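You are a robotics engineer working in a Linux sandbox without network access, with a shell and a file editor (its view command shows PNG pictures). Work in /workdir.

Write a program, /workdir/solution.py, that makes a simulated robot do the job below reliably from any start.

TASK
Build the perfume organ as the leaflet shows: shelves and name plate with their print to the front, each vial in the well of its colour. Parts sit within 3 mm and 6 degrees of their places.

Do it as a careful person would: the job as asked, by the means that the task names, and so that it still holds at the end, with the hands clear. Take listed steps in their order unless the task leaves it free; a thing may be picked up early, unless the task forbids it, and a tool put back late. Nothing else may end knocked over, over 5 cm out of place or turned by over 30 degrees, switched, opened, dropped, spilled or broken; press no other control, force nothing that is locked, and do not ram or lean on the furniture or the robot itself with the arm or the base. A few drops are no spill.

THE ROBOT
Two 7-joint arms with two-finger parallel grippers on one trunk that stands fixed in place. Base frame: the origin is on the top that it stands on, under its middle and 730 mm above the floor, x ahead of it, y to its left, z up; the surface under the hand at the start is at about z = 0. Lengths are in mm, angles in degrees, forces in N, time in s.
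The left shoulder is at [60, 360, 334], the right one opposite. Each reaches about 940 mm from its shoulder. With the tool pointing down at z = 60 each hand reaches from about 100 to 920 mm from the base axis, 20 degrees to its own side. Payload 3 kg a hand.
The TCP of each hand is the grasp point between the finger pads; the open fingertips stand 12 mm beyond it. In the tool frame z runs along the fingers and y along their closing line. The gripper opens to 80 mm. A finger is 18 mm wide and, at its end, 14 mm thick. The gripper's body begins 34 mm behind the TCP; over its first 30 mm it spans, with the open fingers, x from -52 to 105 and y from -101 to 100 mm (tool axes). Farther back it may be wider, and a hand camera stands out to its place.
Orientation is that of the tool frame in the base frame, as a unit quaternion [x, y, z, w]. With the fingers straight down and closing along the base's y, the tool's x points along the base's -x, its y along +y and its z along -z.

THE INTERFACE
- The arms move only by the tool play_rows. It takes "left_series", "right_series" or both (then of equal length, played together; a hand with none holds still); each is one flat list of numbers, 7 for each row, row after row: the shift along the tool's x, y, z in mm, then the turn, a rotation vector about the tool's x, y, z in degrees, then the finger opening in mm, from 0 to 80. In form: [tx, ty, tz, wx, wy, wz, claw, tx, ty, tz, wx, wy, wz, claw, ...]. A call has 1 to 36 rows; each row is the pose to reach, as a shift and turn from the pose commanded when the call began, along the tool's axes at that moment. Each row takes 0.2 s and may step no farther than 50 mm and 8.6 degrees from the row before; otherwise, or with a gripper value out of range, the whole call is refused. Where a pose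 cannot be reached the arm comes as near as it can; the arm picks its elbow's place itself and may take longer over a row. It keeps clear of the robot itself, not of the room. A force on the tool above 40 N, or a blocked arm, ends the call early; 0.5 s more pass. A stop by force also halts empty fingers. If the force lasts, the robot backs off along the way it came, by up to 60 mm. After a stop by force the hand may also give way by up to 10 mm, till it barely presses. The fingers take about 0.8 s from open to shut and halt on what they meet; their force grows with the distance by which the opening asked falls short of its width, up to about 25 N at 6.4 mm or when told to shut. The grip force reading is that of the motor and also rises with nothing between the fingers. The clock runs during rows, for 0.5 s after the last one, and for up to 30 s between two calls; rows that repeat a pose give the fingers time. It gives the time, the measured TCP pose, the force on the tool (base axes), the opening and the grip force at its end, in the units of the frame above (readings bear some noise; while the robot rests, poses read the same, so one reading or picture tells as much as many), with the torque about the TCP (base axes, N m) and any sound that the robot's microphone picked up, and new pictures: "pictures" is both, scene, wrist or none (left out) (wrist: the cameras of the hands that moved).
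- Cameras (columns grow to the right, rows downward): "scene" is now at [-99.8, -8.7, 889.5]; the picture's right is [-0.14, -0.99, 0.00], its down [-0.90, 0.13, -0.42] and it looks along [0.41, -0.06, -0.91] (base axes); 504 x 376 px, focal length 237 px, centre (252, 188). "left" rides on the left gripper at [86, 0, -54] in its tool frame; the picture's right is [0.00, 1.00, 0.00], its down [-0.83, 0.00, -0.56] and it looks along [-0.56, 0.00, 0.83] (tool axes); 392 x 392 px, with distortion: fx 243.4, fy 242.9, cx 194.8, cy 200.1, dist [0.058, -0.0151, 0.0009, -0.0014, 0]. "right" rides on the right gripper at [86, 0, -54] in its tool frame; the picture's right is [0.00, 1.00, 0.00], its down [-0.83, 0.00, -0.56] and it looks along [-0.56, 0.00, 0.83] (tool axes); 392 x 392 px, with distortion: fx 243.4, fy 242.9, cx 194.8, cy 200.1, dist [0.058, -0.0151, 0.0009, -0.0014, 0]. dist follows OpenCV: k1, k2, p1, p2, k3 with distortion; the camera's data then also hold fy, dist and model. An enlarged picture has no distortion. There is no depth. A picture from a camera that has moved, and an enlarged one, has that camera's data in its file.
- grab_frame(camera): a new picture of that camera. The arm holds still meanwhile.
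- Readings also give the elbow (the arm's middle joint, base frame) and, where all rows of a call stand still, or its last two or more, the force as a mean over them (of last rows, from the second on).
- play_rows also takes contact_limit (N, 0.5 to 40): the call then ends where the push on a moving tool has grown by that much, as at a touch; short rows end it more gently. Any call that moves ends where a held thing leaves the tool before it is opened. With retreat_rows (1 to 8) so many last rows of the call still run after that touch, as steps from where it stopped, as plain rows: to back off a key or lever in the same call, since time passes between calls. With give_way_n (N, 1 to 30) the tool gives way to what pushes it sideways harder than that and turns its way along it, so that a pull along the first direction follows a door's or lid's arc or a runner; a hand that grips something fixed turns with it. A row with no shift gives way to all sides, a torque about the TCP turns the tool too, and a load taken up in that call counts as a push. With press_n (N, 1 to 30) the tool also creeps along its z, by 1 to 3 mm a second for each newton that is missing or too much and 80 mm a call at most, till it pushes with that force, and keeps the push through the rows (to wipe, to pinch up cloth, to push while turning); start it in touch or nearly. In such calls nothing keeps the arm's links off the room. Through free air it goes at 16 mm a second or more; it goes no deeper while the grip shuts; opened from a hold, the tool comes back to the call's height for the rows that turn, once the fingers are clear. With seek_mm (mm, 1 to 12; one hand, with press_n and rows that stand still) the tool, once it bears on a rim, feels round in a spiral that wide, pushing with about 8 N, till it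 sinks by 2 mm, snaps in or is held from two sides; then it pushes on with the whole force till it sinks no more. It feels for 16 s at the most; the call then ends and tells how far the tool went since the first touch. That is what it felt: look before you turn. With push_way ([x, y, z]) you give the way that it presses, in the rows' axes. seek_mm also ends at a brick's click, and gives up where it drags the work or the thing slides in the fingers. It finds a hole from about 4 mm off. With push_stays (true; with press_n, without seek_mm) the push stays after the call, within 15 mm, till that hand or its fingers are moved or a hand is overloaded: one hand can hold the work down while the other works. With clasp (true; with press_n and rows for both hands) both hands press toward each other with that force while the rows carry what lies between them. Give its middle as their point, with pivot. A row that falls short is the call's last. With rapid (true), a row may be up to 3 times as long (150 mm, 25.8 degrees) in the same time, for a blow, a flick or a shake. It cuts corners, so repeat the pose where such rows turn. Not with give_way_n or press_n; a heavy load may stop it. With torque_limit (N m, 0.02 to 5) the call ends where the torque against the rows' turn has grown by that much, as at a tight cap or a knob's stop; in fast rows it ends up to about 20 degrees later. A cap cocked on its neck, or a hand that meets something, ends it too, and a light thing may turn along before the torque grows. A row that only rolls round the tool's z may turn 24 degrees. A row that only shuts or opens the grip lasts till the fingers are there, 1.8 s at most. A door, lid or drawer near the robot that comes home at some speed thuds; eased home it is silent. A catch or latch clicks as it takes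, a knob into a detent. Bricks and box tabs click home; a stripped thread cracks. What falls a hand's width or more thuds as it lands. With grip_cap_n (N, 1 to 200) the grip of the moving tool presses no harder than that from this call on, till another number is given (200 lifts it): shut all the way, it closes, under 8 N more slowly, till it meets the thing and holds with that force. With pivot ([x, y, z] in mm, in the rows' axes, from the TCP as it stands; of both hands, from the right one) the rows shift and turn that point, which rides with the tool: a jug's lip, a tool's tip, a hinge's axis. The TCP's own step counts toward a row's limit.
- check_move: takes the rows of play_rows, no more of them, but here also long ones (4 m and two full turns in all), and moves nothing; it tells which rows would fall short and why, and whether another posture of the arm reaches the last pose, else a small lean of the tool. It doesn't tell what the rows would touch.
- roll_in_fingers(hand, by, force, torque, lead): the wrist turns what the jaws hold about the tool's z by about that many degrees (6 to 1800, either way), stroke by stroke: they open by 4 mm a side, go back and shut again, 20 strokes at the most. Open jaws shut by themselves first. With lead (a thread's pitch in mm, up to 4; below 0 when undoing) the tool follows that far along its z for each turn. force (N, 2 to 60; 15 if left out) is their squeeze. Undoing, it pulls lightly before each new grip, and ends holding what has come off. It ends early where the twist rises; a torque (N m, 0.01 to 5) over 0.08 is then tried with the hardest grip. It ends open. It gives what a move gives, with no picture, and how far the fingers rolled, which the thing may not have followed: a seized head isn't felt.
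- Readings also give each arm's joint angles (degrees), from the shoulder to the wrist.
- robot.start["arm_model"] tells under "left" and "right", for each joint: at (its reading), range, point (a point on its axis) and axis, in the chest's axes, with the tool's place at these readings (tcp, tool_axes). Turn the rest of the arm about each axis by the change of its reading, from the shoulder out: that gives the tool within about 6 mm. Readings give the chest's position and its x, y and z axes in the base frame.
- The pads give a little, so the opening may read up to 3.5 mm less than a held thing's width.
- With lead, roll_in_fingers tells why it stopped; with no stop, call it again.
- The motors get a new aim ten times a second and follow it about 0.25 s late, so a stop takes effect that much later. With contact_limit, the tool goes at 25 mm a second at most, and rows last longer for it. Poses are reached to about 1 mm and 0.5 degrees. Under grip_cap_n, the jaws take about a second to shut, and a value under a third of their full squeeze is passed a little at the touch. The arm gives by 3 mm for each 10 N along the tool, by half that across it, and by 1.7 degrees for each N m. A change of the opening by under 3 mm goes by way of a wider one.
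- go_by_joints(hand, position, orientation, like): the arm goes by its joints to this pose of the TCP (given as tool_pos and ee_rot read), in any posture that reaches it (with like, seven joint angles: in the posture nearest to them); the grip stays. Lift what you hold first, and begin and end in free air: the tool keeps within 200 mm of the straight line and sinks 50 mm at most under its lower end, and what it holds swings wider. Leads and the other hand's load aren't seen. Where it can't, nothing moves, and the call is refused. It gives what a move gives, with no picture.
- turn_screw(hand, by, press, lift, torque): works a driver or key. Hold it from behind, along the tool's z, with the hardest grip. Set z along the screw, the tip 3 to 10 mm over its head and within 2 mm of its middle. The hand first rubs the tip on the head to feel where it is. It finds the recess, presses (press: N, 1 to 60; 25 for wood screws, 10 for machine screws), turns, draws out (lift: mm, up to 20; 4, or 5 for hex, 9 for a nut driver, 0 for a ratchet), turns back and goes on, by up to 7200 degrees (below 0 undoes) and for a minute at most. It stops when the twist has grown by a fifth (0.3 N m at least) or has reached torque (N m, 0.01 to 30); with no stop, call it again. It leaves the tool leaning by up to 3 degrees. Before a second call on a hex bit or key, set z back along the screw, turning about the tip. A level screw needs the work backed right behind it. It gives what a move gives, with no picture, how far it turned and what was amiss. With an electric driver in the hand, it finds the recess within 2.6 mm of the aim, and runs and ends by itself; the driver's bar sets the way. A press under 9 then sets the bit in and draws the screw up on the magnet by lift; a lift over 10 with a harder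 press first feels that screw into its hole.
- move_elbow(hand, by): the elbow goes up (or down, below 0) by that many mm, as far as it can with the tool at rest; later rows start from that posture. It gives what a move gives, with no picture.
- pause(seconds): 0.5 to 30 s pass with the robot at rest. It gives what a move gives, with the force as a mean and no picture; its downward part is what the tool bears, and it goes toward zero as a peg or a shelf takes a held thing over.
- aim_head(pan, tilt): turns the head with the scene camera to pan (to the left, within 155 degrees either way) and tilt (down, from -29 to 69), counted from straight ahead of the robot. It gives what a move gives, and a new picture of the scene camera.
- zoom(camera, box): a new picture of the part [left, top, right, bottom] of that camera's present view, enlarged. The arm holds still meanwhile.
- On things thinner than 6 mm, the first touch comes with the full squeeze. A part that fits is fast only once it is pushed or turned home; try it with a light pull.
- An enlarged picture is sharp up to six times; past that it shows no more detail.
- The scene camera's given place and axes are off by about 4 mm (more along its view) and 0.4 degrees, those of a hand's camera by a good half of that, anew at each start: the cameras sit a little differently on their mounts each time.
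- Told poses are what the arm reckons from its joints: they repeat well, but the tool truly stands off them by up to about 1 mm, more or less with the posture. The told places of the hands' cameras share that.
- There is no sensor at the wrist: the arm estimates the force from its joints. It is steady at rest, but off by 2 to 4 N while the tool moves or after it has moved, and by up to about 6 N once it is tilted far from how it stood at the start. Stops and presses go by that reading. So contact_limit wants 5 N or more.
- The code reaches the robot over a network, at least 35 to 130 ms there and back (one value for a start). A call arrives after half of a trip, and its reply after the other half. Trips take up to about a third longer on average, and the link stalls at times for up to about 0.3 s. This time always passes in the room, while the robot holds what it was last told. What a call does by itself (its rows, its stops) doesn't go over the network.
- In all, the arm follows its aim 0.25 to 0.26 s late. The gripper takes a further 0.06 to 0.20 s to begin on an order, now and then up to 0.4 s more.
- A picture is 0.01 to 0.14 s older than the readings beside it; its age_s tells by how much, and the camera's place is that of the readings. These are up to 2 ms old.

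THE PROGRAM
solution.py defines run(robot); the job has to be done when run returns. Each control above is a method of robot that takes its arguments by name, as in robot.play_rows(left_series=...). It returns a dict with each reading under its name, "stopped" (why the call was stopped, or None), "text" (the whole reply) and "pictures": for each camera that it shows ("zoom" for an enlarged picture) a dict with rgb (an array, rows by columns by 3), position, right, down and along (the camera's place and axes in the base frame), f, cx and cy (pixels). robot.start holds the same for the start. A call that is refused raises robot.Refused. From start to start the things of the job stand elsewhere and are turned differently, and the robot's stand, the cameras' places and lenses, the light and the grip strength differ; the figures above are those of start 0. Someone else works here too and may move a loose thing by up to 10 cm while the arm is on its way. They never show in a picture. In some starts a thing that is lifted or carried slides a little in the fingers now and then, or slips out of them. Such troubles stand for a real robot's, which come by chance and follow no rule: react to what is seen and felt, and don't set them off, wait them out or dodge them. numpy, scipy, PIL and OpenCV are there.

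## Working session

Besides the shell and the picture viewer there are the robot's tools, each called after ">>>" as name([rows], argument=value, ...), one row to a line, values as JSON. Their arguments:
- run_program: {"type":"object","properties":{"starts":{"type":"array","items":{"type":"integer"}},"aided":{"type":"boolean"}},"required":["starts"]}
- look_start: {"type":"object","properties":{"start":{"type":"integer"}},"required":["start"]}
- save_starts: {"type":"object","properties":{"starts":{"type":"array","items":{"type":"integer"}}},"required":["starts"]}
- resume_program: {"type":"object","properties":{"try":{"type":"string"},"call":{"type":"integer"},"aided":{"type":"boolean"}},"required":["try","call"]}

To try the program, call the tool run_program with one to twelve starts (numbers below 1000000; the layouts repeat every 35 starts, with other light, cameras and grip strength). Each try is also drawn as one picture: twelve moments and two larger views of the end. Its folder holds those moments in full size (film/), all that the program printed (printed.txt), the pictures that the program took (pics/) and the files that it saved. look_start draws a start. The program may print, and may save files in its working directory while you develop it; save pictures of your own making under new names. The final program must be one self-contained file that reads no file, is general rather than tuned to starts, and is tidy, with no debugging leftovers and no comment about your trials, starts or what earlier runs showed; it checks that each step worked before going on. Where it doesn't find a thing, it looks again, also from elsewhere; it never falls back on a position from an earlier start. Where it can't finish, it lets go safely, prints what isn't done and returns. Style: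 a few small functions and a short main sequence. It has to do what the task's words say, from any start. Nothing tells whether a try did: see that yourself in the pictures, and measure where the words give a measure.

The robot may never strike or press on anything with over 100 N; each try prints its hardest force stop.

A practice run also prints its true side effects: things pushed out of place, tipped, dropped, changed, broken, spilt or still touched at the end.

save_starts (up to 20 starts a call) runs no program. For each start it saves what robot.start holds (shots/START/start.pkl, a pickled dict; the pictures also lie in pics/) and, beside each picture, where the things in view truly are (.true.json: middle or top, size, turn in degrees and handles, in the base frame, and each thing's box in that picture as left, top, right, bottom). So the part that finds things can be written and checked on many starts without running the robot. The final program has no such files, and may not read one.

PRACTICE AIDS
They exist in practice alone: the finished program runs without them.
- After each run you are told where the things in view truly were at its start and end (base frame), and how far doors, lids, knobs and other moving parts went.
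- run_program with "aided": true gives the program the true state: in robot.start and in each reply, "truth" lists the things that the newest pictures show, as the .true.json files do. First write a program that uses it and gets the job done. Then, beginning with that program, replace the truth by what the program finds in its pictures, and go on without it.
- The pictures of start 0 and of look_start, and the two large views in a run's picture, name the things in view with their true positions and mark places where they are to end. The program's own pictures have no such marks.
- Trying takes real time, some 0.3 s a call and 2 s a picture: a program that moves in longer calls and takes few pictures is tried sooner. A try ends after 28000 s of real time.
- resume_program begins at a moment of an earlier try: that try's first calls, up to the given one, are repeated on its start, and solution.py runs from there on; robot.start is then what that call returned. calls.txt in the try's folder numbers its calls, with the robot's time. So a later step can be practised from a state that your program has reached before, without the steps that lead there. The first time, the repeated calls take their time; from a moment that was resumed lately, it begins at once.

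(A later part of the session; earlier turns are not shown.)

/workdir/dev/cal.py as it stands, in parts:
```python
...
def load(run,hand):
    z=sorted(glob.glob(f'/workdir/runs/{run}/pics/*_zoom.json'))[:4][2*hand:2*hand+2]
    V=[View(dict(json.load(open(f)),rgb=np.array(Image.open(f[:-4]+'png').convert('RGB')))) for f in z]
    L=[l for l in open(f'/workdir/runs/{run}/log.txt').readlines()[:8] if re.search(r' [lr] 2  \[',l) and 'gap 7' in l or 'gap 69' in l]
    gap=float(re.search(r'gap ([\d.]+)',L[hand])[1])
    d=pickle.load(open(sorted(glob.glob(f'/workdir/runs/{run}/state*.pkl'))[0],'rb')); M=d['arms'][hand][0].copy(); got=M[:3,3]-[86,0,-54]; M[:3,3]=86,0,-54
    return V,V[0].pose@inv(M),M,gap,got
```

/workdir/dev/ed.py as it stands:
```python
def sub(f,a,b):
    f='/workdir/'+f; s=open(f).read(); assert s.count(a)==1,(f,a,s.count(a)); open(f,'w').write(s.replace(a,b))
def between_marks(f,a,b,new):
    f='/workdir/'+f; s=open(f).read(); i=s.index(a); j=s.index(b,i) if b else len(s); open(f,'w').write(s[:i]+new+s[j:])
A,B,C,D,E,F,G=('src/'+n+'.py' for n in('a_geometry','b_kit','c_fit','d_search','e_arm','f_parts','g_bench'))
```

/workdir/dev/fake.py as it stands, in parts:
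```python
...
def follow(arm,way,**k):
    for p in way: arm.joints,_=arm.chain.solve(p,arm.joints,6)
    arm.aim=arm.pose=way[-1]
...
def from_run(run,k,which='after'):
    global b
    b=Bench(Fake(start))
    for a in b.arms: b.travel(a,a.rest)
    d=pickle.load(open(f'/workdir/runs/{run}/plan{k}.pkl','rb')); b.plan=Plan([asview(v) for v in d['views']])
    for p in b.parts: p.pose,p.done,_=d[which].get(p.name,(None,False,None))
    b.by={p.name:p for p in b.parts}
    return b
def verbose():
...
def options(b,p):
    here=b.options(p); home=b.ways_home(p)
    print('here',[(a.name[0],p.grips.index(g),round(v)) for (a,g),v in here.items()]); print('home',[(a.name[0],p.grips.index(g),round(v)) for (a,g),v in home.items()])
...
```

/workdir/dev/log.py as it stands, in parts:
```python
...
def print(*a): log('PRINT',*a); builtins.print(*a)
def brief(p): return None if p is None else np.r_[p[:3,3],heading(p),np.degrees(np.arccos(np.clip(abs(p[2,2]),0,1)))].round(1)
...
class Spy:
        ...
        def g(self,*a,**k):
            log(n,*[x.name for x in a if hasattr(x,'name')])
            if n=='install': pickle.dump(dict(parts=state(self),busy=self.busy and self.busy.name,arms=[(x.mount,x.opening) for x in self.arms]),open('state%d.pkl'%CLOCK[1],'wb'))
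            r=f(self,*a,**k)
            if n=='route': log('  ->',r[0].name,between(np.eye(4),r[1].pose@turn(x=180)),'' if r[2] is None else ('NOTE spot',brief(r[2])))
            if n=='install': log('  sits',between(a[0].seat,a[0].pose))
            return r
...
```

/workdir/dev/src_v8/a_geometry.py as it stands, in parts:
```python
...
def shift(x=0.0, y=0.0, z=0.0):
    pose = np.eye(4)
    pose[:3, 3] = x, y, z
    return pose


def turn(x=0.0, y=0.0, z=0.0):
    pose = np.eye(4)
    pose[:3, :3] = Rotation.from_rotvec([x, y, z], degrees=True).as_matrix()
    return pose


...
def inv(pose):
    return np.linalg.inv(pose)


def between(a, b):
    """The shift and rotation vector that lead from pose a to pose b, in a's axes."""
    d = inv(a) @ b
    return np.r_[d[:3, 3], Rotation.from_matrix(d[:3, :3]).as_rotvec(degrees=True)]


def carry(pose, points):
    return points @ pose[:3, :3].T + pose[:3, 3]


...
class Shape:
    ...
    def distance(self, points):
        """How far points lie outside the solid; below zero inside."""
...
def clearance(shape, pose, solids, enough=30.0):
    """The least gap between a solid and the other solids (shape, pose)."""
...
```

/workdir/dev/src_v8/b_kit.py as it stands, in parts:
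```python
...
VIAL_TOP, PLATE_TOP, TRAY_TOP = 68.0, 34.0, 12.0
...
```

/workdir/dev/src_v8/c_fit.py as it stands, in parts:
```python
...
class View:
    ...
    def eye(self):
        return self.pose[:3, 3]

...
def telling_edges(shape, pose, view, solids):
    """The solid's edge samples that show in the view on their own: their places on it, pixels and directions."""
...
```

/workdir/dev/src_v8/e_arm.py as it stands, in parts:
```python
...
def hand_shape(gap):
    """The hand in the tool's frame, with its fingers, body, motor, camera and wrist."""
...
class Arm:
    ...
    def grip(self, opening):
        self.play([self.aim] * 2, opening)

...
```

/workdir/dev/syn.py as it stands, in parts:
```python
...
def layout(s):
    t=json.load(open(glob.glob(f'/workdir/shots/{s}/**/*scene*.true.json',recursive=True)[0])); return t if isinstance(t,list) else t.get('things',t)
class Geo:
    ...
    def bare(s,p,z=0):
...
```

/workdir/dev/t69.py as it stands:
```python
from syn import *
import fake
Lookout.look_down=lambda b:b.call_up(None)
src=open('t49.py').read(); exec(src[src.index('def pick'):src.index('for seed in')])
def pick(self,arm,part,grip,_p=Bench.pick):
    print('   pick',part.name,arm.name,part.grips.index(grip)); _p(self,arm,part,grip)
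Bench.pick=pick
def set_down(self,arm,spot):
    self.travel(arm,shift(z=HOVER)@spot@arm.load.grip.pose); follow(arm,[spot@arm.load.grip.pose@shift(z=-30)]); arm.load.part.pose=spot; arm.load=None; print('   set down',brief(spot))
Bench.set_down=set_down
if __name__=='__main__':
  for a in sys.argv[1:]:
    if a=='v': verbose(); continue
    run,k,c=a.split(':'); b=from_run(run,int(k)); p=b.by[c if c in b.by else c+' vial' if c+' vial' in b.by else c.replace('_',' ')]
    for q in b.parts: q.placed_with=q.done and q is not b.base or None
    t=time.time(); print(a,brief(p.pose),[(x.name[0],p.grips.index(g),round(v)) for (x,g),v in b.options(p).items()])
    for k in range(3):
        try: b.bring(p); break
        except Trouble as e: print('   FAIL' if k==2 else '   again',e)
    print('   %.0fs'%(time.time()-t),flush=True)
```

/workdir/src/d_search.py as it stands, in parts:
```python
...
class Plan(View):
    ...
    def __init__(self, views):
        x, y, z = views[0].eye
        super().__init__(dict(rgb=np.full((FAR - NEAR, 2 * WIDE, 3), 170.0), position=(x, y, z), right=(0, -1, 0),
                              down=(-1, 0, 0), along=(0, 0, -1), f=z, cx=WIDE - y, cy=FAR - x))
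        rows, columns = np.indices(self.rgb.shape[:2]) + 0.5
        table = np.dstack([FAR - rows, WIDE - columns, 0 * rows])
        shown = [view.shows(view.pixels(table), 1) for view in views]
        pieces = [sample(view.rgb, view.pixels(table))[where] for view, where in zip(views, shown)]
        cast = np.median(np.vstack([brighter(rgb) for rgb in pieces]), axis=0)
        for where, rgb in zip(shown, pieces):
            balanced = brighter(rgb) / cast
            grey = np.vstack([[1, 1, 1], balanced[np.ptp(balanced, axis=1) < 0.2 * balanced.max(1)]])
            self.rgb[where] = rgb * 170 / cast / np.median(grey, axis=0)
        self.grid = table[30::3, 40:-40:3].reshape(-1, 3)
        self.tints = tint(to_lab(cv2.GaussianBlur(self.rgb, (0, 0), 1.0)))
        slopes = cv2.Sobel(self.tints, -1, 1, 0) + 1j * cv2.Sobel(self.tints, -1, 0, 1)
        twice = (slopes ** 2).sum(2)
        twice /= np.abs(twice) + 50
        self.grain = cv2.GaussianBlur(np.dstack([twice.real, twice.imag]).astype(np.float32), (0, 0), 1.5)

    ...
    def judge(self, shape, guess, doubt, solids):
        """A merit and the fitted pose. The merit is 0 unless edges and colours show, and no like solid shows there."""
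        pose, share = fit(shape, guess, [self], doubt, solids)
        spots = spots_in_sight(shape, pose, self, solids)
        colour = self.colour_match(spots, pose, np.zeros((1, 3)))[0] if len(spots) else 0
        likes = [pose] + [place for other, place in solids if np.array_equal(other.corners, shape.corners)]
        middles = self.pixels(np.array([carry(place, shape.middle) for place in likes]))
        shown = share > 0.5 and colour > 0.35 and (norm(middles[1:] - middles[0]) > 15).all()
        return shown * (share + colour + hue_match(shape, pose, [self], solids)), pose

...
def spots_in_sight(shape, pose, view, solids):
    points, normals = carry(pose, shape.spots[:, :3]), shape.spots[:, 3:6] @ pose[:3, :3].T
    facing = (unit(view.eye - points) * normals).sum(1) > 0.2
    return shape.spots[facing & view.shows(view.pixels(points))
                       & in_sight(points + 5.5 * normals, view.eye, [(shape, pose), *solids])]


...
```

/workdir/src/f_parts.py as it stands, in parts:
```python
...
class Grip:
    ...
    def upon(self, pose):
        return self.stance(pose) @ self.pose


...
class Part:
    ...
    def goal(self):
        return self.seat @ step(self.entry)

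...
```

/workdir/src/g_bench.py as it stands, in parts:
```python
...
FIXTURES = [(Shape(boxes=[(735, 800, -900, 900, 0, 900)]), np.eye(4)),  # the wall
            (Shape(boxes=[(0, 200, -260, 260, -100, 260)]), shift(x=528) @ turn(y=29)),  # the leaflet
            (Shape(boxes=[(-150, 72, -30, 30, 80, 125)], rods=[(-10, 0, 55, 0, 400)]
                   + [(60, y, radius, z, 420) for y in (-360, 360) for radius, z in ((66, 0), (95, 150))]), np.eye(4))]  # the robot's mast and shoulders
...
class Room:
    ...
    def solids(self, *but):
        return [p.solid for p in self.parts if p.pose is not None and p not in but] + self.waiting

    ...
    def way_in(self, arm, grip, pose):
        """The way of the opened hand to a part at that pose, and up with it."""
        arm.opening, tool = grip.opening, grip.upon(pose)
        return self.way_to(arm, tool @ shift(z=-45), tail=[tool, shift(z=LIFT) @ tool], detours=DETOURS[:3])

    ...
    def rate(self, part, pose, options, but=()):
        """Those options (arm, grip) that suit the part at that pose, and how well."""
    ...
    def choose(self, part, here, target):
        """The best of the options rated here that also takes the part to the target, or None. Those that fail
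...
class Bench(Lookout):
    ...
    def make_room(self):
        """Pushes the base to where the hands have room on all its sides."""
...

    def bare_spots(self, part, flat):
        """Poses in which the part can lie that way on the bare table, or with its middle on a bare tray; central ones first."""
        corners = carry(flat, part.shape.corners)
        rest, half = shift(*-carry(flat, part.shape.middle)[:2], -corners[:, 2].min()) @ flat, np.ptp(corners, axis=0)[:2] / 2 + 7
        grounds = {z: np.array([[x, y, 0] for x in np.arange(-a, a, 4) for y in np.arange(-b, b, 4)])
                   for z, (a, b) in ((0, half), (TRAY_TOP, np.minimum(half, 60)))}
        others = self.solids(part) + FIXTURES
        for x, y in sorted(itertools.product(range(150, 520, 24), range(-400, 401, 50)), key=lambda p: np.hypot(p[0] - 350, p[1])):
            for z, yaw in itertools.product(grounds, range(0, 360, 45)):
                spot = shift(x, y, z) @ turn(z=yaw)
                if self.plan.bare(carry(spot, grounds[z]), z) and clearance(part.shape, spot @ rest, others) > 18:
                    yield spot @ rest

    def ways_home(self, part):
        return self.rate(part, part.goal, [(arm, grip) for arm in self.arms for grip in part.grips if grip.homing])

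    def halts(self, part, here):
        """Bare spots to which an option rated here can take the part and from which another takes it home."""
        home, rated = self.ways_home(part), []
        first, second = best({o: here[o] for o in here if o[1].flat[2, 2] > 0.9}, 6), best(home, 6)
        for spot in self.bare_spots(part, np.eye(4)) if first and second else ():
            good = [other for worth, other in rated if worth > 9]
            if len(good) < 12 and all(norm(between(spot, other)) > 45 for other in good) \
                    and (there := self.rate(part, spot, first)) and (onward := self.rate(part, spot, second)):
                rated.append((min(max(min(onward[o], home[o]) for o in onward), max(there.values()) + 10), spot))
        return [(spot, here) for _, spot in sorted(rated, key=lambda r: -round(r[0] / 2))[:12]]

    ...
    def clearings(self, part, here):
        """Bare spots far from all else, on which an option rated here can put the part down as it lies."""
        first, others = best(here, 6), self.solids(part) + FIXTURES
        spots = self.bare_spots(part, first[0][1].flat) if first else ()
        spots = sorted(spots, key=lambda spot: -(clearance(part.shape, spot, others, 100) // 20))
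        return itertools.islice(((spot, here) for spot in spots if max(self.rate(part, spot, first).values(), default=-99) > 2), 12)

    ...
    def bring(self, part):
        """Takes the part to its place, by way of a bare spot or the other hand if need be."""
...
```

```bash
cd /workdir/dev; export OMP_NUM_THREADS=1 OPENBLAS_NUM_THREADS=1; cat > e67.py <<'E'
from ed import *
sub(D,'''        spots = spots_in_sight(shape, pose, self, solids)
        colour =''','''        share *= min(1, len(telling_edges(shape, pose, self, solids)[0]) / 60)
        spots = spots_in_sight(shape, pose, self, solids)
        colour =''')
sub(D,'table[30::3, 40:-40:3]','table[70::3, 40:-40:3]')
E
python3 e67.py; cat > t83.py <<'E'
from t69 import *
import fake
def go(run,k,names,pose=None,room=False):
    b=from_run(run,k); t=time.time(); print('==',run)
    fake.out=[]
    if pose is not None: b.by[names[0]].pose=pose
    for q in b.parts: q.placed_with=q.done and q is not b.base or None
    if room:
        b.survey=lambda:None; b.move_organ=lambda p:None; b.make_room(); print(fake.out,brief(b.base.pose))
    for n in names:
        p=b.by[n]; print(n,[(x.name[0],between(np.eye(4),g.pose@turn(x=180))[[0,3,4,5]].round().astype(int).tolist(),round(v)) for (x,g),v in b.options(p).items()])
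        try: b.bring(p); a=b.holder; follow(a,[p.goal@a.load.grip.pose@shift(z=-30)]); a.load=None; p.pose=p.seat; p.done=p.placed_with=True
        except Trouble as e: print('   FAIL',e); break
    print('%.0fs'%(time.time()-t),flush=True)
if __name__=='__main__':
  if sys.argv[1]=='a':
    go('047_start22',2,['cream shelf'],shift(238,414,12)@turn(z=105)); go('047_start46',2,['cream shelf'])
  else:
    go('047_start23',2,['left side'],room=True); go('047_start24',1,['left side','right side','cream shelf','rose shelf','teal shelf'])
E
timeout 250 python3 t83.py a > /tmp/a.txt 2>&1 & timeout 250 python3 t83.py b > /tmp/b.txt 2>&1; wait; cut -c1-330 /tmp/a.txt /tmp/b.txt; for f in $(grep -lE "\-> (left|right) \[ *-?85\." ../runs/04[0-7]_*/log.txt); do echo $f; grep -E -A70 "\-> (left|right) \[ *-?85\." $f | grep -E "PRINT|set_down|pick|route" | head -4 | cut -c1-120; done
```

```text
== 047_start22
cream shelf [('l', [-85, 0, -52, 0], -5), ('l', [85, 79, 0, 162], -1), ('r', [0, 0, -20, 0], -10), ('r', [0, 0, -40, 0], -1), ('r', [0, -31, 0, 177], 1), ('r', [-45, 0, -20, 0], -7), ('r', [-45, 0, -40, 0], 3), ('r', [-45, -31, 0, 177], 2), ('r', [-85, 0, 0, 0], -9), ('r', [-85, 0, -20, 0], -6), ('r', [-85, 0, -40, 0], 1), ('r',
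   pick cream shelf right 18
   set down [246.    0.   -0.5  90.    0.    0. ]
   pick cream shelf right 2
   put right
16s
== 047_start46
cream shelf [('l', [-85, 0, -40, 0], 2), ('l', [-85, 0, -52, 0], 4), ('l', [-85, -62, 0, 169], -4), ('r', [0, -31, 0, 177], -1), ('r', [-85, 0, 0, 0], -5), ('r', [-85, 0, 0, 180], -4)]
   FAIL no hand can move the cream shelf as things stand
75s
== 047_start23
['push', 'push'] [330.29 -11.98   6.64   6.02   0.     0.  ]
left side [('l', [0, 0, 0, 90], 17), ('l', [0, 16, -16, 89], 15), ('l', [0, 27, -27, 87], 6), ('l', [0, 0, 0, -90], 15), ('l', [0, 16, 16, -89], 13), ('l', [0, 27, 27, -87], 4), ('r', [0, 0, 0, 90], 14), ('r', [0, -16, 16, 89], 18), ('r', [0, 16, -16, 89], 12), ('r', [0, -27, 27, 87], 16), ('r', [0, -39, 39, 84], 14), ('r', [0, 
   pick left side left 0
   put left
3s
== 047_start24
left side [('l', [0, 0, 0, 90], 10), ('l', [0, 0, 0, -90], 4), ('r', [0, -27, 27, 87], 12), ('r', [0, -39, 39, 84], 14), ('r', [0, -27, -27, -87], 10), ('r', [0, -39, -39, -84], 12)]
   pick left side right 5
   put right
right side [('l', [0, 0, 0, 90], 7), ('r', [0, -27, 27, 87], 16), ('r', [0, -39, 39, 84], 21), ('r', [0, -27, -27, -87], 14), ('r', [0, -39, -39, -84], 19)]
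   pick right side right 3
   put right
cream shelf [('l', [85, 79, 0, 162], -2), ('r', [-85, 0, -20, 0], 0), ('r', [-85, -31, 0, 177], 0)]
   pick cream shelf left 55
   set down [366.  300.   11.5  90.    0.    0. ]
   pick cream shelf right 1
   put right
rose shelf [('l', [0, 0, -20, 0], 5), ('l', [0, -31, 0, 177], 6), ('l', [-85, 62, 0, 169], -3), ('r', [-28, 0, 0, -90], 23), ('r', [-28, 0, 0, 90], 21), ('r', [28, 0, 0, 90], 25), ('r', [0, 0, 0, 0], 21), ('r', [0, 0, -20, 0], 7), ('r', [0, 0, 0, 180], 17), ('r', [0, -31, 0, 177], 7), ('r', [-45, 0, 0, 0], 11), ('r', [-45, 0, 20
   pick rose shelf right 3
   put right
teal shelf [('l', [0, 62, 0, 169], 7), ('l', [-45, 62, 0, 169], -1), ('l', [45, 31, 0, 177], 1), ('l', [45, 62, 0, 169], 9), ('l', [-85, 0, -52, 0], -6), ('l', [85, 31, 0, 177], 3), ('l', [85, 62, 0, 169], 7), ('l', [85, 79, 0, 162], 6), ('r', [-28, 0, 0, -90], 16), ('r', [-28, 0, 0, 90], 20), ('r', [28, 0, 0, -90], 21), ('r', [
   pick teal shelf right 3
   set down [366.  250.   11.5  90.    0.    0. ]
   pick teal shelf right 2
   put right
33s
../runs/040_start11/log.txt
 480  202 #142 pick left cream shelf
 499  215 #150 set_down left
 506  219 #152 PRINT stopped in row 15 (left hand): the held thing left the tool; the commanded pose is now the measured
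 581  225 #159 route cream shelf
../runs/041_start42/log.txt
 419  230 #151 pick right cream shelf
 428  242 #159 set_down right
 440  252 #167 route cream shelf
 457  267 #180 pick right cream shelf
../runs/046_start9/log.txt
 763  320 #219 PRINT the rose shelf is not where it was
 847  338 #227 route rose shelf
 892  379 #237 route rose shelf
 919  394 #250 pick left rose shelf
../runs/047_start50/log.txt
 560  258 #176 pick right cream shelf
 577  270 #184 set_down right
 612  287 #192 route cream shelf
 627  296 #202 route cream shelf
```

```bash
cd /workdir/dev; export OMP_NUM_THREADS=1 OPENBLAS_NUM_THREADS=1; cat > t84.py <<'E'
from t69 import *
b=from_run(sys.argv[1],2); p=b.by['cream shelf']
if '22' in sys.argv[1]: p.pose=shift(238,414,12)@turn(z=105)
for q in b.parts: q.placed_with=q.done and q is not b.base or None
here={o:v for o,v in b.options(p).items() if o[0].name=='left'}
H=b.halts(p,here); print('halts',[(brief(s)[:4].tolist(),[(between(np.eye(4),g.pose@turn(x=180))[[0,4,5]].round().tolist(),round(v)) for (a,g),v in b.rate(p,s,here).items()]) for s,_ in H])
verbose()
for s,_ in H[:2]: print(b.choose(p,dict(here),s) is not None)
E
timeout 250 python3 t84.py 047_start46 > /tmp/a.txt 2>&1 & timeout 250 python3 t84.py 047_start22 > /tmp/b.txt 2>&1; wait; cut -c1-900 /tmp/a.txt | head -30; cut -c1-900 /tmp/b.txt | head -30
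```

```text
halts []
halts [([150.0, -50.0, -0.5, 45.0], [([85.0, -0.0, 162.0], 1)]), ([150.0, -50.0, -0.5, -135.0], [([-85.0, -52.0, 0.0], 1)]), ([150.0, 50.0, -0.5, 135.0], [([-85.0, -52.0, 0.0], 1)]), ([150.0, 50.0, -0.5, -45.0], [([85.0, -0.0, 162.0], 1)]), ([198.0, 150.0, -0.5, 90.0], [([-85.0, -52.0, 0.0], 1)]), ([198.0, 150.0, -0.5, -90.0], [([85.0, -0.0, 162.0], 1)]), ([150.0, -100.0, -0.5, 45.0], [([85.0, -0.0, 162.0], 1)]), ([150.0, -100.0, -0.5, -135.0], [([-85.0, -52.0, 0.0], 1)]), ([150.0, 100.0, -0.5, 135.0], [([-85.0, -52.0, 0.0], 1)]), ([150.0, 100.0, -0.5, -45.0], [([85.0, -0.0, 162.0], 1)]), ([150.0, 150.0, -0.5, 135.0], [([-85.0, -52.0, 0.0], 1)]), ([150.0, 150.0, -0.5, -45.0], [([85.0, -0.0, 162.0], 1)])]
 ok left None [ 220.  800.  420. -120.] [206.82 530.36  57.7  -75.  ] 0.0s (16, 12)
 ok left 55 [216.  496.1  60.  -75. ] [ 210.1   10.1   87.5 -135. ] 0.2s (39, 9)
True
 ok left None [ 220.  800.  420. -120.] [269.18 297.64  57.7  105.  ] 0.1s (30, 10)
 fail left 39 [260.  331.9  60.  105. ] [ 210.1   10.1   87.5 -135. ] 2.5s None
    0 0 [10, 10] True 11000001111000001
    100 0 [6, 6] True 10000000111000011
    200 0 [6, 6] True 10000000111000011
False
```

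```bash
cd /workdir/dev; export OMP_NUM_THREADS=1 OPENBLAS_NUM_THREADS=1; cat > t85.py <<'E'
from t69 import *
b=from_run('047_start46',2); p=b.by['cream shelf']
for q in b.parts: q.placed_with=q.done and q is not b.base or None
here=b.options(p); home=b.ways_home(p)
N=lambda o:(o[0].name[0],*between(np.eye(4),o[1].pose@turn(x=180))[[0,3,4,5]].round().astype(int).tolist())
print([(N(o),round(v)) for o,v in home.items()])
for s in b.bare_spots(p,np.eye(4)):
    print(brief(s)[:4].tolist(),[(N(o),round(v)) for o,v in b.rate(p,s,here).items()],'|',[(N(o),round(v)) for o,v in b.rate(p,s,home).items()])
E
timeout 250 python3 t85.py | cut -c1-260
```

```text
[(('l', -28, 0, 0, 90), 19), (('l', 28, 0, 0, 90), 22), (('r', -28, 0, 0, -90), 24), (('r', 28, 0, 0, -90), 24)]
[486.0, 0.0, -0.5, 90.0] [] | [(('l', -28, 0, 0, 90), 20)]
[486.0, 0.0, -0.5, -90.0] [] | [(('r', 28, 0, 0, -90), 22)]
[150.0, 0.0, -0.5, 90.0] [] | [(('r', -28, 0, 0, -90), 14)]
[150.0, 0.0, -0.5, -90.0] [] | [(('l', 28, 0, 0, 90), 20)]
[150.0, -50.0, -0.5, 90.0] [(('r', 0, -31, 0, 177), 8)] | [(('l', -28, 0, 0, 90), 20), (('r', 28, 0, 0, -90), 15)]
[150.0, -50.0, -0.5, -90.0] [] | [(('l', -28, 0, 0, 90), 20), (('l', 28, 0, 0, 90), 20)]
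[150.0, 50.0, -0.5, 90.0] [(('l', -85, 0, -40, 0), -11)] | []
[150.0, 50.0, -0.5, -90.0] [(('r', -85, 0, 0, 0), 4), (('r', -85, 0, 0, 180), -1)] | [(('r', -28, 0, 0, -90), 22)]
[150.0, -100.0, -0.5, 90.0] [(('r', 0, -31, 0, 177), 1)] | [(('l', -28, 0, 0, 90), 15), (('l', 28, 0, 0, 90), 20)]
[150.0, -100.0, -0.5, -90.0] [(('r', 0, -31, 0, 177), 3)] | [(('l', -28, 0, 0, 90), 20), (('l', 28, 0, 0, 90), 15)]
[150.0, 100.0, -0.5, 90.0] [] | [(('r', 28, 0, 0, -90), 17)]
[150.0, 100.0, -0.5, -90.0] [(('r', 0, -31, 0, 177), -2), (('r', -85, 0, 0, 0), -4)] | [(('r', -28, 0, 0, -90), 17), (('r', 28, 0, 0, -90), 22)]
[150.0, -150.0, -0.5, 90.0] [] | [(('l', -28, 0, 0, 90), 8), (('l', 28, 0, 0, 90), 16)]
[150.0, -150.0, -0.5, -90.0] [] | [(('l', -28, 0, 0, 90), 16), (('l', 28, 0, 0, 90), 8)]
[150.0, 150.0, -0.5, 90.0] [(('r', 0, -31, 0, 177), 11)] | [(('r', -28, 0, 0, -90), 18), (('r', 28, 0, 0, -90), 10)]
[150.0, 150.0, -0.5, -135.0] [(('r', -85, 0, 0, 0), -1), (('r', -85, 0, 0, 180), -1)] | []
[150.0, 150.0, -0.5, -90.0] [] | [(('r', -28, 0, 0, -90), 10), (('r', 28, 0, 0, -90), 18)]
[270.0, 250.0, 11.5, 90.0] [(('r', 0, -31, 0, 177), 13), (('r', -85, 0, 0, 0), 9), (('r', -85, 0, 0, 180), 9)] | [(('r', -28, 0, 0, -90), 19), (('r', 28, 0, 0, -90), 15)]
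[150.0, -200.0, -0.5, 90.0] [] | [(('l', 28, 0, 0, 90), 9)]
[150.0, -200.0, -0.5, -90.0] [] | [(('l', -28, 0, 0, 90), 9)]
[198.0, -250.0, -0.5, 90.0] [] | [(('l', 28, 0, 0, 90), 6)]
[198.0, -250.0, -0.5, -90.0] [(('l', -85, 0, -40, 0), -1)] | []
[174.0, -250.0, -0.5, 90.0] [] | []
[174.0, -250.0, -0.5, -90.0] [(('l', -85, 0, -40, 0), -6)] | []
[150.0, -250.0, -0.5, -45.0] [] | []
[198.0, -300.0, -0.5, 90.0] [] | []
[198.0, -300.0, -0.5, -90.0] [] | []
[174.0, -300.0, -0.5, 90.0] [] | []
[174.0, -300.0, -0.5, -90.0] [] | []
[198.0, -350.0, -0.5, 90.0] [] | []
[198.0, -350.0, -0.5, -90.0] [] | []
[174.0, -350.0, -0.5, 90.0] [] | []
[174.0, -350.0, -0.5, -90.0] [] | []
[198.0, -400.0, -0.5, 90.0] [] | []
[198.0, -400.0, -0.5, -90.0] [] | []
[510.0, -400.0, -0.5, 45.0] [(('r', 0, -31, 0, 177), 11), (('r', -85, 0, 0, 180), 10)] | [(('r', -28, 0, 0, -90), 22), (('r', 28, 0, 0, -90), 22)]
[510.0, 400.0, -0.5, 180.0] [] | [(('l', -28, 0, 0, 90), 20), (('l', 28, 0, 0, 90), 20)]
[174.0, -400.0, -0.5, 90.0] [] | []
[174.0, -400.0, -0.5, -90.0] [] | []
```

```bash
cd /workdir/dev; export OMP_NUM_THREADS=1 OPENBLAS_NUM_THREADS=1; cat > t86.py <<'E'
from t69 import *
b=from_run('047_start46',2); p=b.by['cream shelf']
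for q in b.parts: q.placed_with=q.done and q is not b.base or None
here=b.options(p)
N=lambda o:(o[0].name[0],*between(np.eye(4),o[1].pose@turn(x=180))[[0,3,4,5]].round().astype(int).tolist())
for o in here:
    arm,g=o; t=g.upon(p.pose); print(N(o),round(here[o]),'gaps',[round(clearance(hand_shape(g.opening),q,FIXTURES)) for q in (t,t@shift(z=-45),shift(z=30)@t,shift(z=70)@t,shift(z=120)@t)],'load',[round(clearance(p.shape,shift(z=z)@p.pose,FIXTURES)) for z in (0,30,70,120,150)], b.way_in(arm,g,p.pose) is not None)
H=b.halts(p,here); print(len(H)); verbose()
for s,_ in H[:2]: print(brief(s),b.choose(p,dict(here),s) is not None)
E
timeout 250 python3 t86.py | cut -c1-200
```

```text
('l', -85, 0, -40, 0) 2 gaps [30, 30, 30, 30, 30] load [30, 30, 30, 12, 2] True
('l', -85, 0, -52, 0) 4 gaps [30, 30, 30, 30, 30] load [30, 30, 30, 12, 2] True
('l', -85, -62, 0, 169) -4 gaps [30, 30, 30, 30, 30] load [30, 30, 30, 12, 2] True
('r', 0, -31, 0, 177) -1 gaps [27, 27, 20, 11, 11] load [30, 30, 30, 12, 2] False
('r', -85, 0, 0, 0) -5 gaps [30, 28, 30, 30, 30] load [30, 30, 30, 12, 2] False
('r', -85, 0, 0, 180) -4 gaps [30, 30, 30, 30, 30] load [30, 30, 30, 12, 2] False
8
 fail right None [ 220. -800.  420.  120.] [230.82 349.74  68.54  38.72] 2.2s None
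    0 1 [19, 19] True 111111111111111111111111111111111111111111111111111111
    100 1 [23, 23] True 111111111111111111111111111111111111111111111111111111
    200 1 [28, 28] True 11111111111111111111111111111111111111111111111111111
 fail right None [ 220. -800.  420.  120.] [284.35 393.85  74.93  39.41] 2.2s None
    0 1 [21, 21] True 111111111111111111111111111111111111111111111111111111
    100 1 [25, 25] True 11111111111111111111111111111111111111111111111111111
    200 1 [30, 29] True 11111111111111111111111111111111111111111111111111111
 fail right None [ 220. -800.  420.  120.] [ 284.35  393.85   74.93 -140.59] 2.7s None
    0 0 [19, 19] True 111111111111111111111111111111111111111111111111111111
    100 0 [23, 23] True 11111111111111111111111111111111111111111111111111111
    200 0 [28, 28] True 11111111111111111111111111111111111111111111111111111
[270.  250.   11.5  90.    0.    0. ] False
 fail right None [ 220. -800.  420.  120.] [230.82 349.74  68.54  38.72] 2.3s None
    0 1 [19, 19] True 111111111111111111111111111111111111111111111111111111
    100 1 [23, 23] True 111111111111111111111111111111111111111111111111111111
    200 1 [28, 28] True 11111111111111111111111111111111111111111111111111111
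 fail right None [ 220. -800.  420.  120.] [284.35 393.85  74.93  39.41] 2.3s None
    0 1 [21, 21] True 111111111111111111111111111111111111111111111111111111
    100 1 [25, 25] True 11111111111111111111111111111111111111111111111111111
    200 1 [30, 29] True 11111111111111111111111111111111111111111111111111111
[ 510.  -400.    -0.5   45.     0.     0. ] False
```

```bash
cd /workdir/dev; grep -n "reaches" -A6 syn.py | head -30; export OMP_NUM_THREADS=1 OPENBLAS_NUM_THREADS=1; cat > e68.py <<'E'
from ed import *
between_marks(G,'    def bare_spots(','    def ways_home(','''    def bare_spots(self, part, flat):
        """Poses in which the part can lie that way on the bare table, or with its middle on a bare tray. They come
        from one grid after the other, central ones first."""
        corners = carry(flat, part.shape.corners)
        rest, half = shift(*-carry(flat, part.shape.middle)[:2], -corners[:, 2].min()) @ flat, np.ptp(corners, axis=0)[:2] / 2 + 7
        grounds = {z: np.array([[x, y, 0] for x in np.linspace(-a, a, int(a / 2)) for y in np.linspace(-b, b, int(b / 2))])
                   for z, (a, b) in ((0, half), (TRAY_TOP, np.minimum(half, 60)))}
        others, lying = self.solids(part) + FIXTURES, inv(part.pose)
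        grid = sorted(itertools.product(range(150, 520, 24), range(-400, 401, 50)), key=lambda p: np.hypot(p[0] - 350, p[1]))
        for (dx, dy, askew), (x, y), z in itertools.product(itertools.product((0, -12), (0, 25), (0, 15, -15)), grid, grounds):
            for yaw in range(askew, 345, 45):
                spot = shift(x + dx, y + dy, z) @ turn(z=yaw)
                ground = carry(spot, grounds[z])
                ground = ground[part.shape.distance(carry(lying, ground)) > 14]
                if len(ground) > len(grounds[z]) / 2 and self.plan.bare(ground, z) and clearance(part.shape, spot @ rest, others) > 18:
                    yield spot @ rest

''')
sub(G,'''        for spot in self.bare_spots(part, np.eye(4)) if first and second else ():
            good = [other for worth, other in rated if worth > 9]
            if len(good) < 12 and all(''','''        for k, spot in enumerate(self.bare_spots(part, np.eye(4)) if first and second else ()):
            good = [other for worth, other in rated if worth > 9]
            if k > 600 - 60 * len(good):
                break
            if all(''')
sub(G,'''        spots = self.bare_spots(part, first[0][1].flat) if first else ()''','''        spots = itertools.islice(self.bare_spots(part, first[0][1].flat), 1500) if first else ()''')
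sub(G,'default=-99) > 2), 12)','default=-99) > -2), 12)')
E
python3 e68.py; cat > t87.py <<'E'
from t69 import *
b=from_run(sys.argv[1],2); p=b.by['cream shelf']
if '22' in sys.argv[1]: p.pose=shift(238,414,12)@turn(z=105)
for q in b.parts: q.placed_with=q.done and q is not b.base or None
here={o:v for o,v in b.options(p).items() if o[0].name=='left'}
t=time.time(); print(len(list(b.bare_spots(p,np.eye(4)))),time.time()-t)
t=time.time(); H=b.halts(p,here); print(time.time()-t)
for s,_ in H: print(brief(s)[:4].tolist(),[(between(np.eye(4),g.pose@turn(x=180))[[0,4,5]].round().tolist(),round(v)) for (a,g),v in b.rate(p,s,here).items()],b.choose(p,dict(here),s) is not None)
E
timeout 250 python3 t87.py 047_start46 > /tmp/a.txt 2>&1 & timeout 250 python3 t87.py 047_start22 > /tmp/b.txt 2>&1; wait; cut -c1-200 /tmp/a.txt /tmp/b.txt
```

```text
16:def reaches(arm,poses):
17-    o=arm.shoulder*[1,-1,1]
18-    for p in poses:
19-        w,l=carry(p,np.array([WRIST,LENS]))
20-        if norm((w-o)[:2])<222 or norm((l-o)[:2])<170: return False
21-    return True
22:Arm.reaches=reaches
23-def look_down(b): b.call_up(None); b.plan=Geo(b.plan.trays[:2]+[q.solid for q in b.parts if q is b.base or 'shelf' in q.name])
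24-Lookout.look_down=look_down
25-def make(seed):
26-    r=np.random.default_rng(seed)
27-    while 1:
28-        L,R=layout(r.integers(20)),layout(r.integers(20)); P={}
460 8.900886297225952
12.729948997497559
[510.0, 400.0, -0.5, -30.0] [([-85.0, -40.0, 0.0], 2), ([-85.0, -52.0, 0.0], -1)] True
[474.0, 425.0, -0.5, -15.0] [([-85.0, -40.0, 0.0], -2), ([-85.0, -52.0, 0.0], -7)] True
[462.0, 425.0, -0.5, -15.0] [([-85.0, -40.0, 0.0], -4)] True
[450.0, 425.0, -0.5, -15.0] [([-85.0, -40.0, 0.0], -6)] True
1598 9.727291822433472
2.8023252487182617
[150.0, -50.0, -0.5, 45.0] [([85.0, -0.0, 162.0], 1)] True
[150.0, -50.0, -0.5, -135.0] [([-85.0, -52.0, 0.0], 4)] False
[150.0, 50.0, -0.5, 135.0] [([-85.0, -52.0, 0.0], 4)] True
[150.0, 50.0, -0.5, -45.0] [([85.0, -0.0, 162.0], 4)] True
[198.0, 150.0, -0.5, 90.0] [([-85.0, -52.0, 0.0], 4)] True
[198.0, 150.0, -0.5, -90.0] [([85.0, -0.0, 162.0], 4)] True
[150.0, -100.0, -0.5, 45.0] [([85.0, -0.0, 162.0], 4)] True
[150.0, -100.0, -0.5, -135.0] [([-85.0, -52.0, 0.0], 4)] False
[150.0, 100.0, -0.5, 135.0] [([-85.0, -52.0, 0.0], 4)] True
[222.0, 100.0, -0.5, 90.0] [([-85.0, -52.0, 0.0], 0)] True
[222.0, 100.0, -0.5, -90.0] [([85.0, -0.0, 162.0], 0)] True
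[150.0, 0.0, -0.5, 45.0] [([85.0, -0.0, 162.0], 2)] True
```

```bash
cd /workdir/dev; cat syn.py; sed -n '/for seed in/,$p' t49.py; head -5 t49.py; grep -n "def layout" -A12 *.py | head -30
```

```text
from fake import *
import json,fake
def layout(s):
    t=json.load(open(glob.glob(f'/workdir/shots/{s}/**/*scene*.true.json',recursive=True)[0])); return t if isinstance(t,list) else t.get('things',t)
class Geo:
    def __init__(s,trays): s.trays=trays
    def bare(s,p,z=0):
        if z:
            ok=np.zeros(len(p),bool)
            for sh,po in s.trays[:1]: ok|=sh.distance(carry(inv(po),p*[1,1,0]+[0,0,6]))<-3
            for sh,po in s.trays[2:]: ok&=sh.distance(carry(inv(po),p*[1,1,0]+[0,0,15]))>3
            return (ok&(p[:,0]<470)&~((abs(p[:,1])>420)&(p[:,0]<330))).mean()>.99
        ok=(p[:,0]>40)&(p[:,0]<np.where(abs(p[:,1])<260,535,640))&(abs(p[:,1])<470)&~((abs(p[:,1])>420)&(p[:,0]<330))
        for sh,po in s.trays: ok&=sh.distance(carry(inv(po),p*[1,1,0]+[0,0,1]))>3
        return ok.mean()>.96
def reaches(arm,poses):
    o=arm.shoulder*[1,-1,1]
    for p in poses:
        w,l=carry(p,np.array([WRIST,LENS]))
        if norm((w-o)[:2])<222 or norm((l-o)[:2])<170: return False
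    return True
Arm.reaches=reaches
def look_down(b): b.call_up(None); b.plan=Geo(b.plan.trays[:2]+[q.solid for q in b.parts if q is b.base or 'shelf' in q.name])
Lookout.look_down=look_down
def make(seed):
    r=np.random.default_rng(seed)
    while 1:
        L,R=layout(r.integers(20)),layout(r.integers(20)); P={}
        for t in L:
            if 'shelf' in t['name']: P[NAMES[t['name'].split()[0]]+' shelf']=true_pose(t)
            if 'plate' in t['name']: P['name plate']=true_pose(t)
        sides=[true_pose(t) for t in R if 'side' in t['name']]
        for t in R:
            if 'vial' in t['name']: P[t['name'].split()[0]+' vial']=true_pose(t)
        if len(sides)<2 or len(P)<13: continue
        P['left side'],P['right side']=sides
        trays=[(Shape([(-128,128,-138,138,0,12)]),level(P['name plate'])@shift(y=-107,z=-4)),(Shape([(-128,128,-128,128,0,12)]),level(P['white vial'])@shift(45,0,-9))]
        P['base']=shift(r.uniform(200,430),r.uniform(-45,30))@turn(z=90*r.integers(4)+r.uniform(-22,22))
        sol=trays+[(KIT[n].shape,p) for n,p in P.items() if n!='base']+FIXTURES
        if clearance(KIT['base'].shape,P['base'],sol)>10: return P,trays
def syn(seed,upto,base=None):
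    P,trays=make(seed); b=fake.b=Bench(Fake(start)); fake.out=[]
    for a in b.arms: b.travel(a,a.rest)
    for p in b.parts: p.pose=P[p.name]
    if base: b.base.pose[0,3]=base
    b.by={p.name:p for p in b.parts}
    for p in b.parts[1:]:
        if p.name==upto: break
        p.pose=p.seat; p.done=True
    b.plan=Geo(trays+[p.solid for p in b.parts if p is b.base or 'shelf' in p.name]); return b,b.by[upto]
def why(b,p,pose):
    others=b.solids(p)+FIXTURES+[TABLE]
    for i,g in enumerate(p.grips):
        tool=g.upon(pose); gap=clearance(hand_shape(g.opening),tool,others,8)
        print(' %d g%.0f'%(i,gap),*([] if gap<1.5 else ['%s e%.0f c%.0f'%(a.name[0],a.chain.ease_at(tool),max([280, 230] - norm((carry(tool, np.array([WRIST, LENS])) - a.shoulder * [1, -1, 1])[:, :2]))) for a in b.arms]),end=';')
    print()
for seed in range(int(sys.argv[1]),int(sys.argv[2])):
  r=np.random.default_rng(seed)
  for name in ('left side','rose shelf','orange vial','name plate'):
    b,p=syn(seed,name,340)
    while 1:
        rest=p.rests[{'left side':r.integers(2,4),'rose shelf':4,'orange vial':2,'name plate':r.integers(1,3)}[name]]
        p.pose=shift(r.uniform(150,450),r.uniform(-300,300))@turn(z=r.uniform(0,360))@rest; p.pose[2,3]-=carry(p.pose,p.shape.corners)[:,2].min()
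        if any(sh.distance(carry(inv(po),p.pose[:3,3][None]*[1,1,0]+[0,0,1]))[0]<30 for sh,po in b.plan.trays[:2]): p.pose=shift(z=12)@p.pose
        if clearance(p.shape,p.pose,b.solids(p)+FIXTURES)>2: break
    t=time.time(); print(seed,name,p.pose[:3,3].round(),'options',len(b.rate(p,p.pose)))
    try: b.bring(p)
    except Trouble as e: print('   FAIL',e)
    print('   %.0fs'%(time.time()-t),flush=True)
# offline hand-over
from syn import *
import fake
def pick(self,arm,part,grip):
    self.travel(arm,grip.upon(part.pose)@shift(z=-45)); follow(arm,[grip.upon(part.pose)]); arm.gap=grip.width
feas.py:17:def layout(s):
feas.py-18-    T=json.load(open(glob.glob(f'/workdir/shots/{s}/pics/*scene.true.json')[0]))['things']
feas.py-19-    kit=make_kit(); P={p.name:p for p in kit}; sides=['left side','right side']
feas.py-20-    for t in T:
feas.py-21-        n=t['name']; w=n.split()[0]
feas.py-22-        n='base' if 'base' in n else sides.pop(0) if 'side' in n else NAMES[w]+' shelf' if 'shelf' in n else w+' vial' if 'vial' in n else n
feas.py-23-        if n in P: P[n].pose=true_pose(t)
feas.py-24-    return kit
feas.py-25-if __name__=='__main__':
feas.py-26-  for s in map(int,sys.argv[1:]):
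feas.py-27-    kit=layout(s); out=[]
feas.py-28-    if kit[0].pose is None: continue
feas.py-29-    for p in kit[1:]:
--
stress.py:3:def layout(s):
stress.py-4-    t=json.load(open(glob.glob(f'/workdir/shots/{s}/**/*scene*.true.json',recursive=True)[0])); return t if isinstance(t,list) else t.get('things',t)
stress.py-5-class Geo:
stress.py-6-    def __init__(s,trays): s.trays=trays
stress.py-7-    def bare(s,p,z=0):
stress.py-8-        if z:
stress.py-9-            ok=np.zeros(len(p),bool)
stress.py-10-            for sh,po in s.trays[:1]: ok|=sh.distance(carry(inv(po),p*[1,1,0]+[0,0,6]))<-3
stress.py-11-            for sh,po in s.trays[2:]: ok&=sh.distance(carry(inv(po),p*[1,1,0]+[0,0,15]))>3
stress.py-12-            return (ok&(p[:,0]<470)&~((abs(p[:,1])>420)&(p[:,0]<330))).mean()>.99
stress.py-13-        ok=(p[:,0]>40)&(p[:,0]<np.where(abs(p[:,1])<260,535,640))&(abs(p[:,1])<470)&~((abs(p[:,1])>420)&(p[:,0]<330))
stress.py-14-        for sh,po in s.trays: ok&=sh.distance(carry(inv(po),p*[1,1,0]+[0,0,1]))>3
stress.py-15-        return ok.mean()>.96
--
syn.py:3:def layout(s):
syn.py-4-    t=json.load(open(glob.glob(f'/workdir/shots/{s}/**/*scene*.true.json',recursive=True)[0])); return t if isinstance(t,list) else t.get('things',t)
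```

```bash
cd /workdir/dev; cat > t88.py <<'E'
from syn import *
for s in range(20):
    L=layout(s); f=lambda k:' '.join('(%d,%d,%d)'%(*t['centre'][:2],t['yaw']) for t in L if k in t['name'])
    print(s,'base',f('base'),'cream',f('cream'),'rose',f('pink organ'),'teal',f('green organ'),'plate',f('plate'),'white',f('white'),'sides',f('side'))
E
python3 t88.py; python3 -c "
import json,glob
t=json.load(open(glob.glob('/workdir/shots/3/**/*scene*.true.json',recursive=True)[0])); t=t if isinstance(t,list) else t['things']; print([x['name'] for x in t])"
```

```text
0 base (382,-19,-92) cream (275,278,-90) rose (377,257,-82) teal (184,194,-91) plate (485,280,-90) white (361,-256,-95) sides (353,-359,-95) (349,-404,-95)
1 base (375,-14,-91) cream (246,306,92) rose (415,287,-88) teal (345,284,-88) plate (485,290,-88) white (360,-257,-88) sides (364,-360,-88) (366,-406,-88)
2 base (390,-15,-90) cream (180,84,75) rose (418,265,-90) teal (348,265,-90) plate (488,265,-90) white (359,-262,-84) sides (370,-364,-84) (374,-410,-84)
3 base (339,-41,1) cream (214,185,-68) rose (418,265,-90) teal (348,265,-90) plate (488,265,-90) white (359,-253,-92) sides (355,-356,-92) (353,-402,-92)
4 base (380,-10,-90) cream (199,213,-149) rose (412,266,-87) teal (342,262,-87) plate (482,270,-87) white (354,-238,-96) sides (344,-340,-96) (340,-386,-96)
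5 base (414,-9,95) cream (218,265,-92) rose (418,265,-90) teal (348,265,-90) plate (488,265,-90) white (368,-238,-92) sides (364,-341,-92) (362,-387,-92)
6 base (211,8,-82) cream (259,288,-81) rose (390,348,-86) teal (328,299,-81) plate (467,321,-81) white (351,-230,-88) sides (355,-333,-88) (357,-379,-88)
7 base (321,-7,83) cream (224,281,-81) rose (417,267,-91) teal (351,341,-93) plate (487,265,-91) white (373,-234,-90) sides (373,-337,-90) (373,-383,-90)
8 base (317,-22,-167) cream (207,236,-91) rose (430,226,-85) teal (335,215,90) plate (488,265,-90) white (351,-264,-98) sides (336,-366,-98) (329,-412,-98)
9 base (380,-10,-90) cream (207,128,-84) rose (406,289,76) teal (303,230,98) plate (486,264,-91) white (364,-237,-95) sides (355,-340,-95) (351,-386,-95)
10 base (388,6,-83) cream (209,373,118) rose (430,318,81) teal (333,299,-100) plate (471,275,-100) white (364,-266,-88) sides (368,-369,-88) (370,-415,-88)
11 base (313,2,1) cream (218,342,-140) rose (412,253,-94) teal (342,257,-94) plate (482,248,-94) white (362,-235,-87) sides (367,-338,-87) (370,-384,-87)
12 base (416,-28,-85) cream (206,327,-67) rose (407,261,-88) teal (338,258,-88) plate (477,264,-88) white (367,-254,-92) sides (363,-357,-92) (361,-403,-92)
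13 base (407,-1,-94) cream (202,21,-96) rose (408,264,90) teal (348,265,-90) plate (488,265,-90) white (348,-234,-96) sides (337,-336,-96) (333,-382,-96)
14 base (398,3,-87) cream (185,92,-124) rose (448,352,-91) teal (235,344,-148) plate (488,265,-90) white (370,-251,-90) sides (370,-354,-90) (370,-400,-90)
15 base (351,-14,21) cream (194,272,74) rose (417,269,-89) teal (347,268,-89) plate (487,270,-89) white (342,-248,-89) sides (345,-351,-89) (346,-397,-89)
16 base (338,-16,174) cream (245,348,109) rose (412,286,-89) teal (342,285,-89) plate (482,287,-89) white (371,-267,-91) sides (369,-370,-91) (369,-416,-91)
17 base (301,-27,80) cream (273,299,82) rose (418,265,-90) teal (348,265,-90) plate (488,265,-90) white (367,-262,-85) sides (375,-365,-85) (379,-411,-85)
18 base (327,9,84) cream (216,310,-49) rose (417,342,-89) teal (342,284,-90) plate (482,283,-90) white (391,-232,-92) sides (388,-335,-92) (387,-381,-92)
19 base (405,-9,-92) cream (206,197,89) rose (419,275,82) teal (317,298,-90) plate (489,264,-90) white (359,-259,-109) sides (326,-356,-109) (311,-400,-109)
['organ base', 'stepped side', 'stepped side', 'green organ shelf', 'black essence vial', 'red essence vial', 'blue essence vial', 'pink organ shelf', 'pink essence vial', 'purple essence vial', 'white essence vial', 'cream organ shelf', 'yellow essence vial', 'orange essence vial', 'green essence vial', 'name plate']
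```

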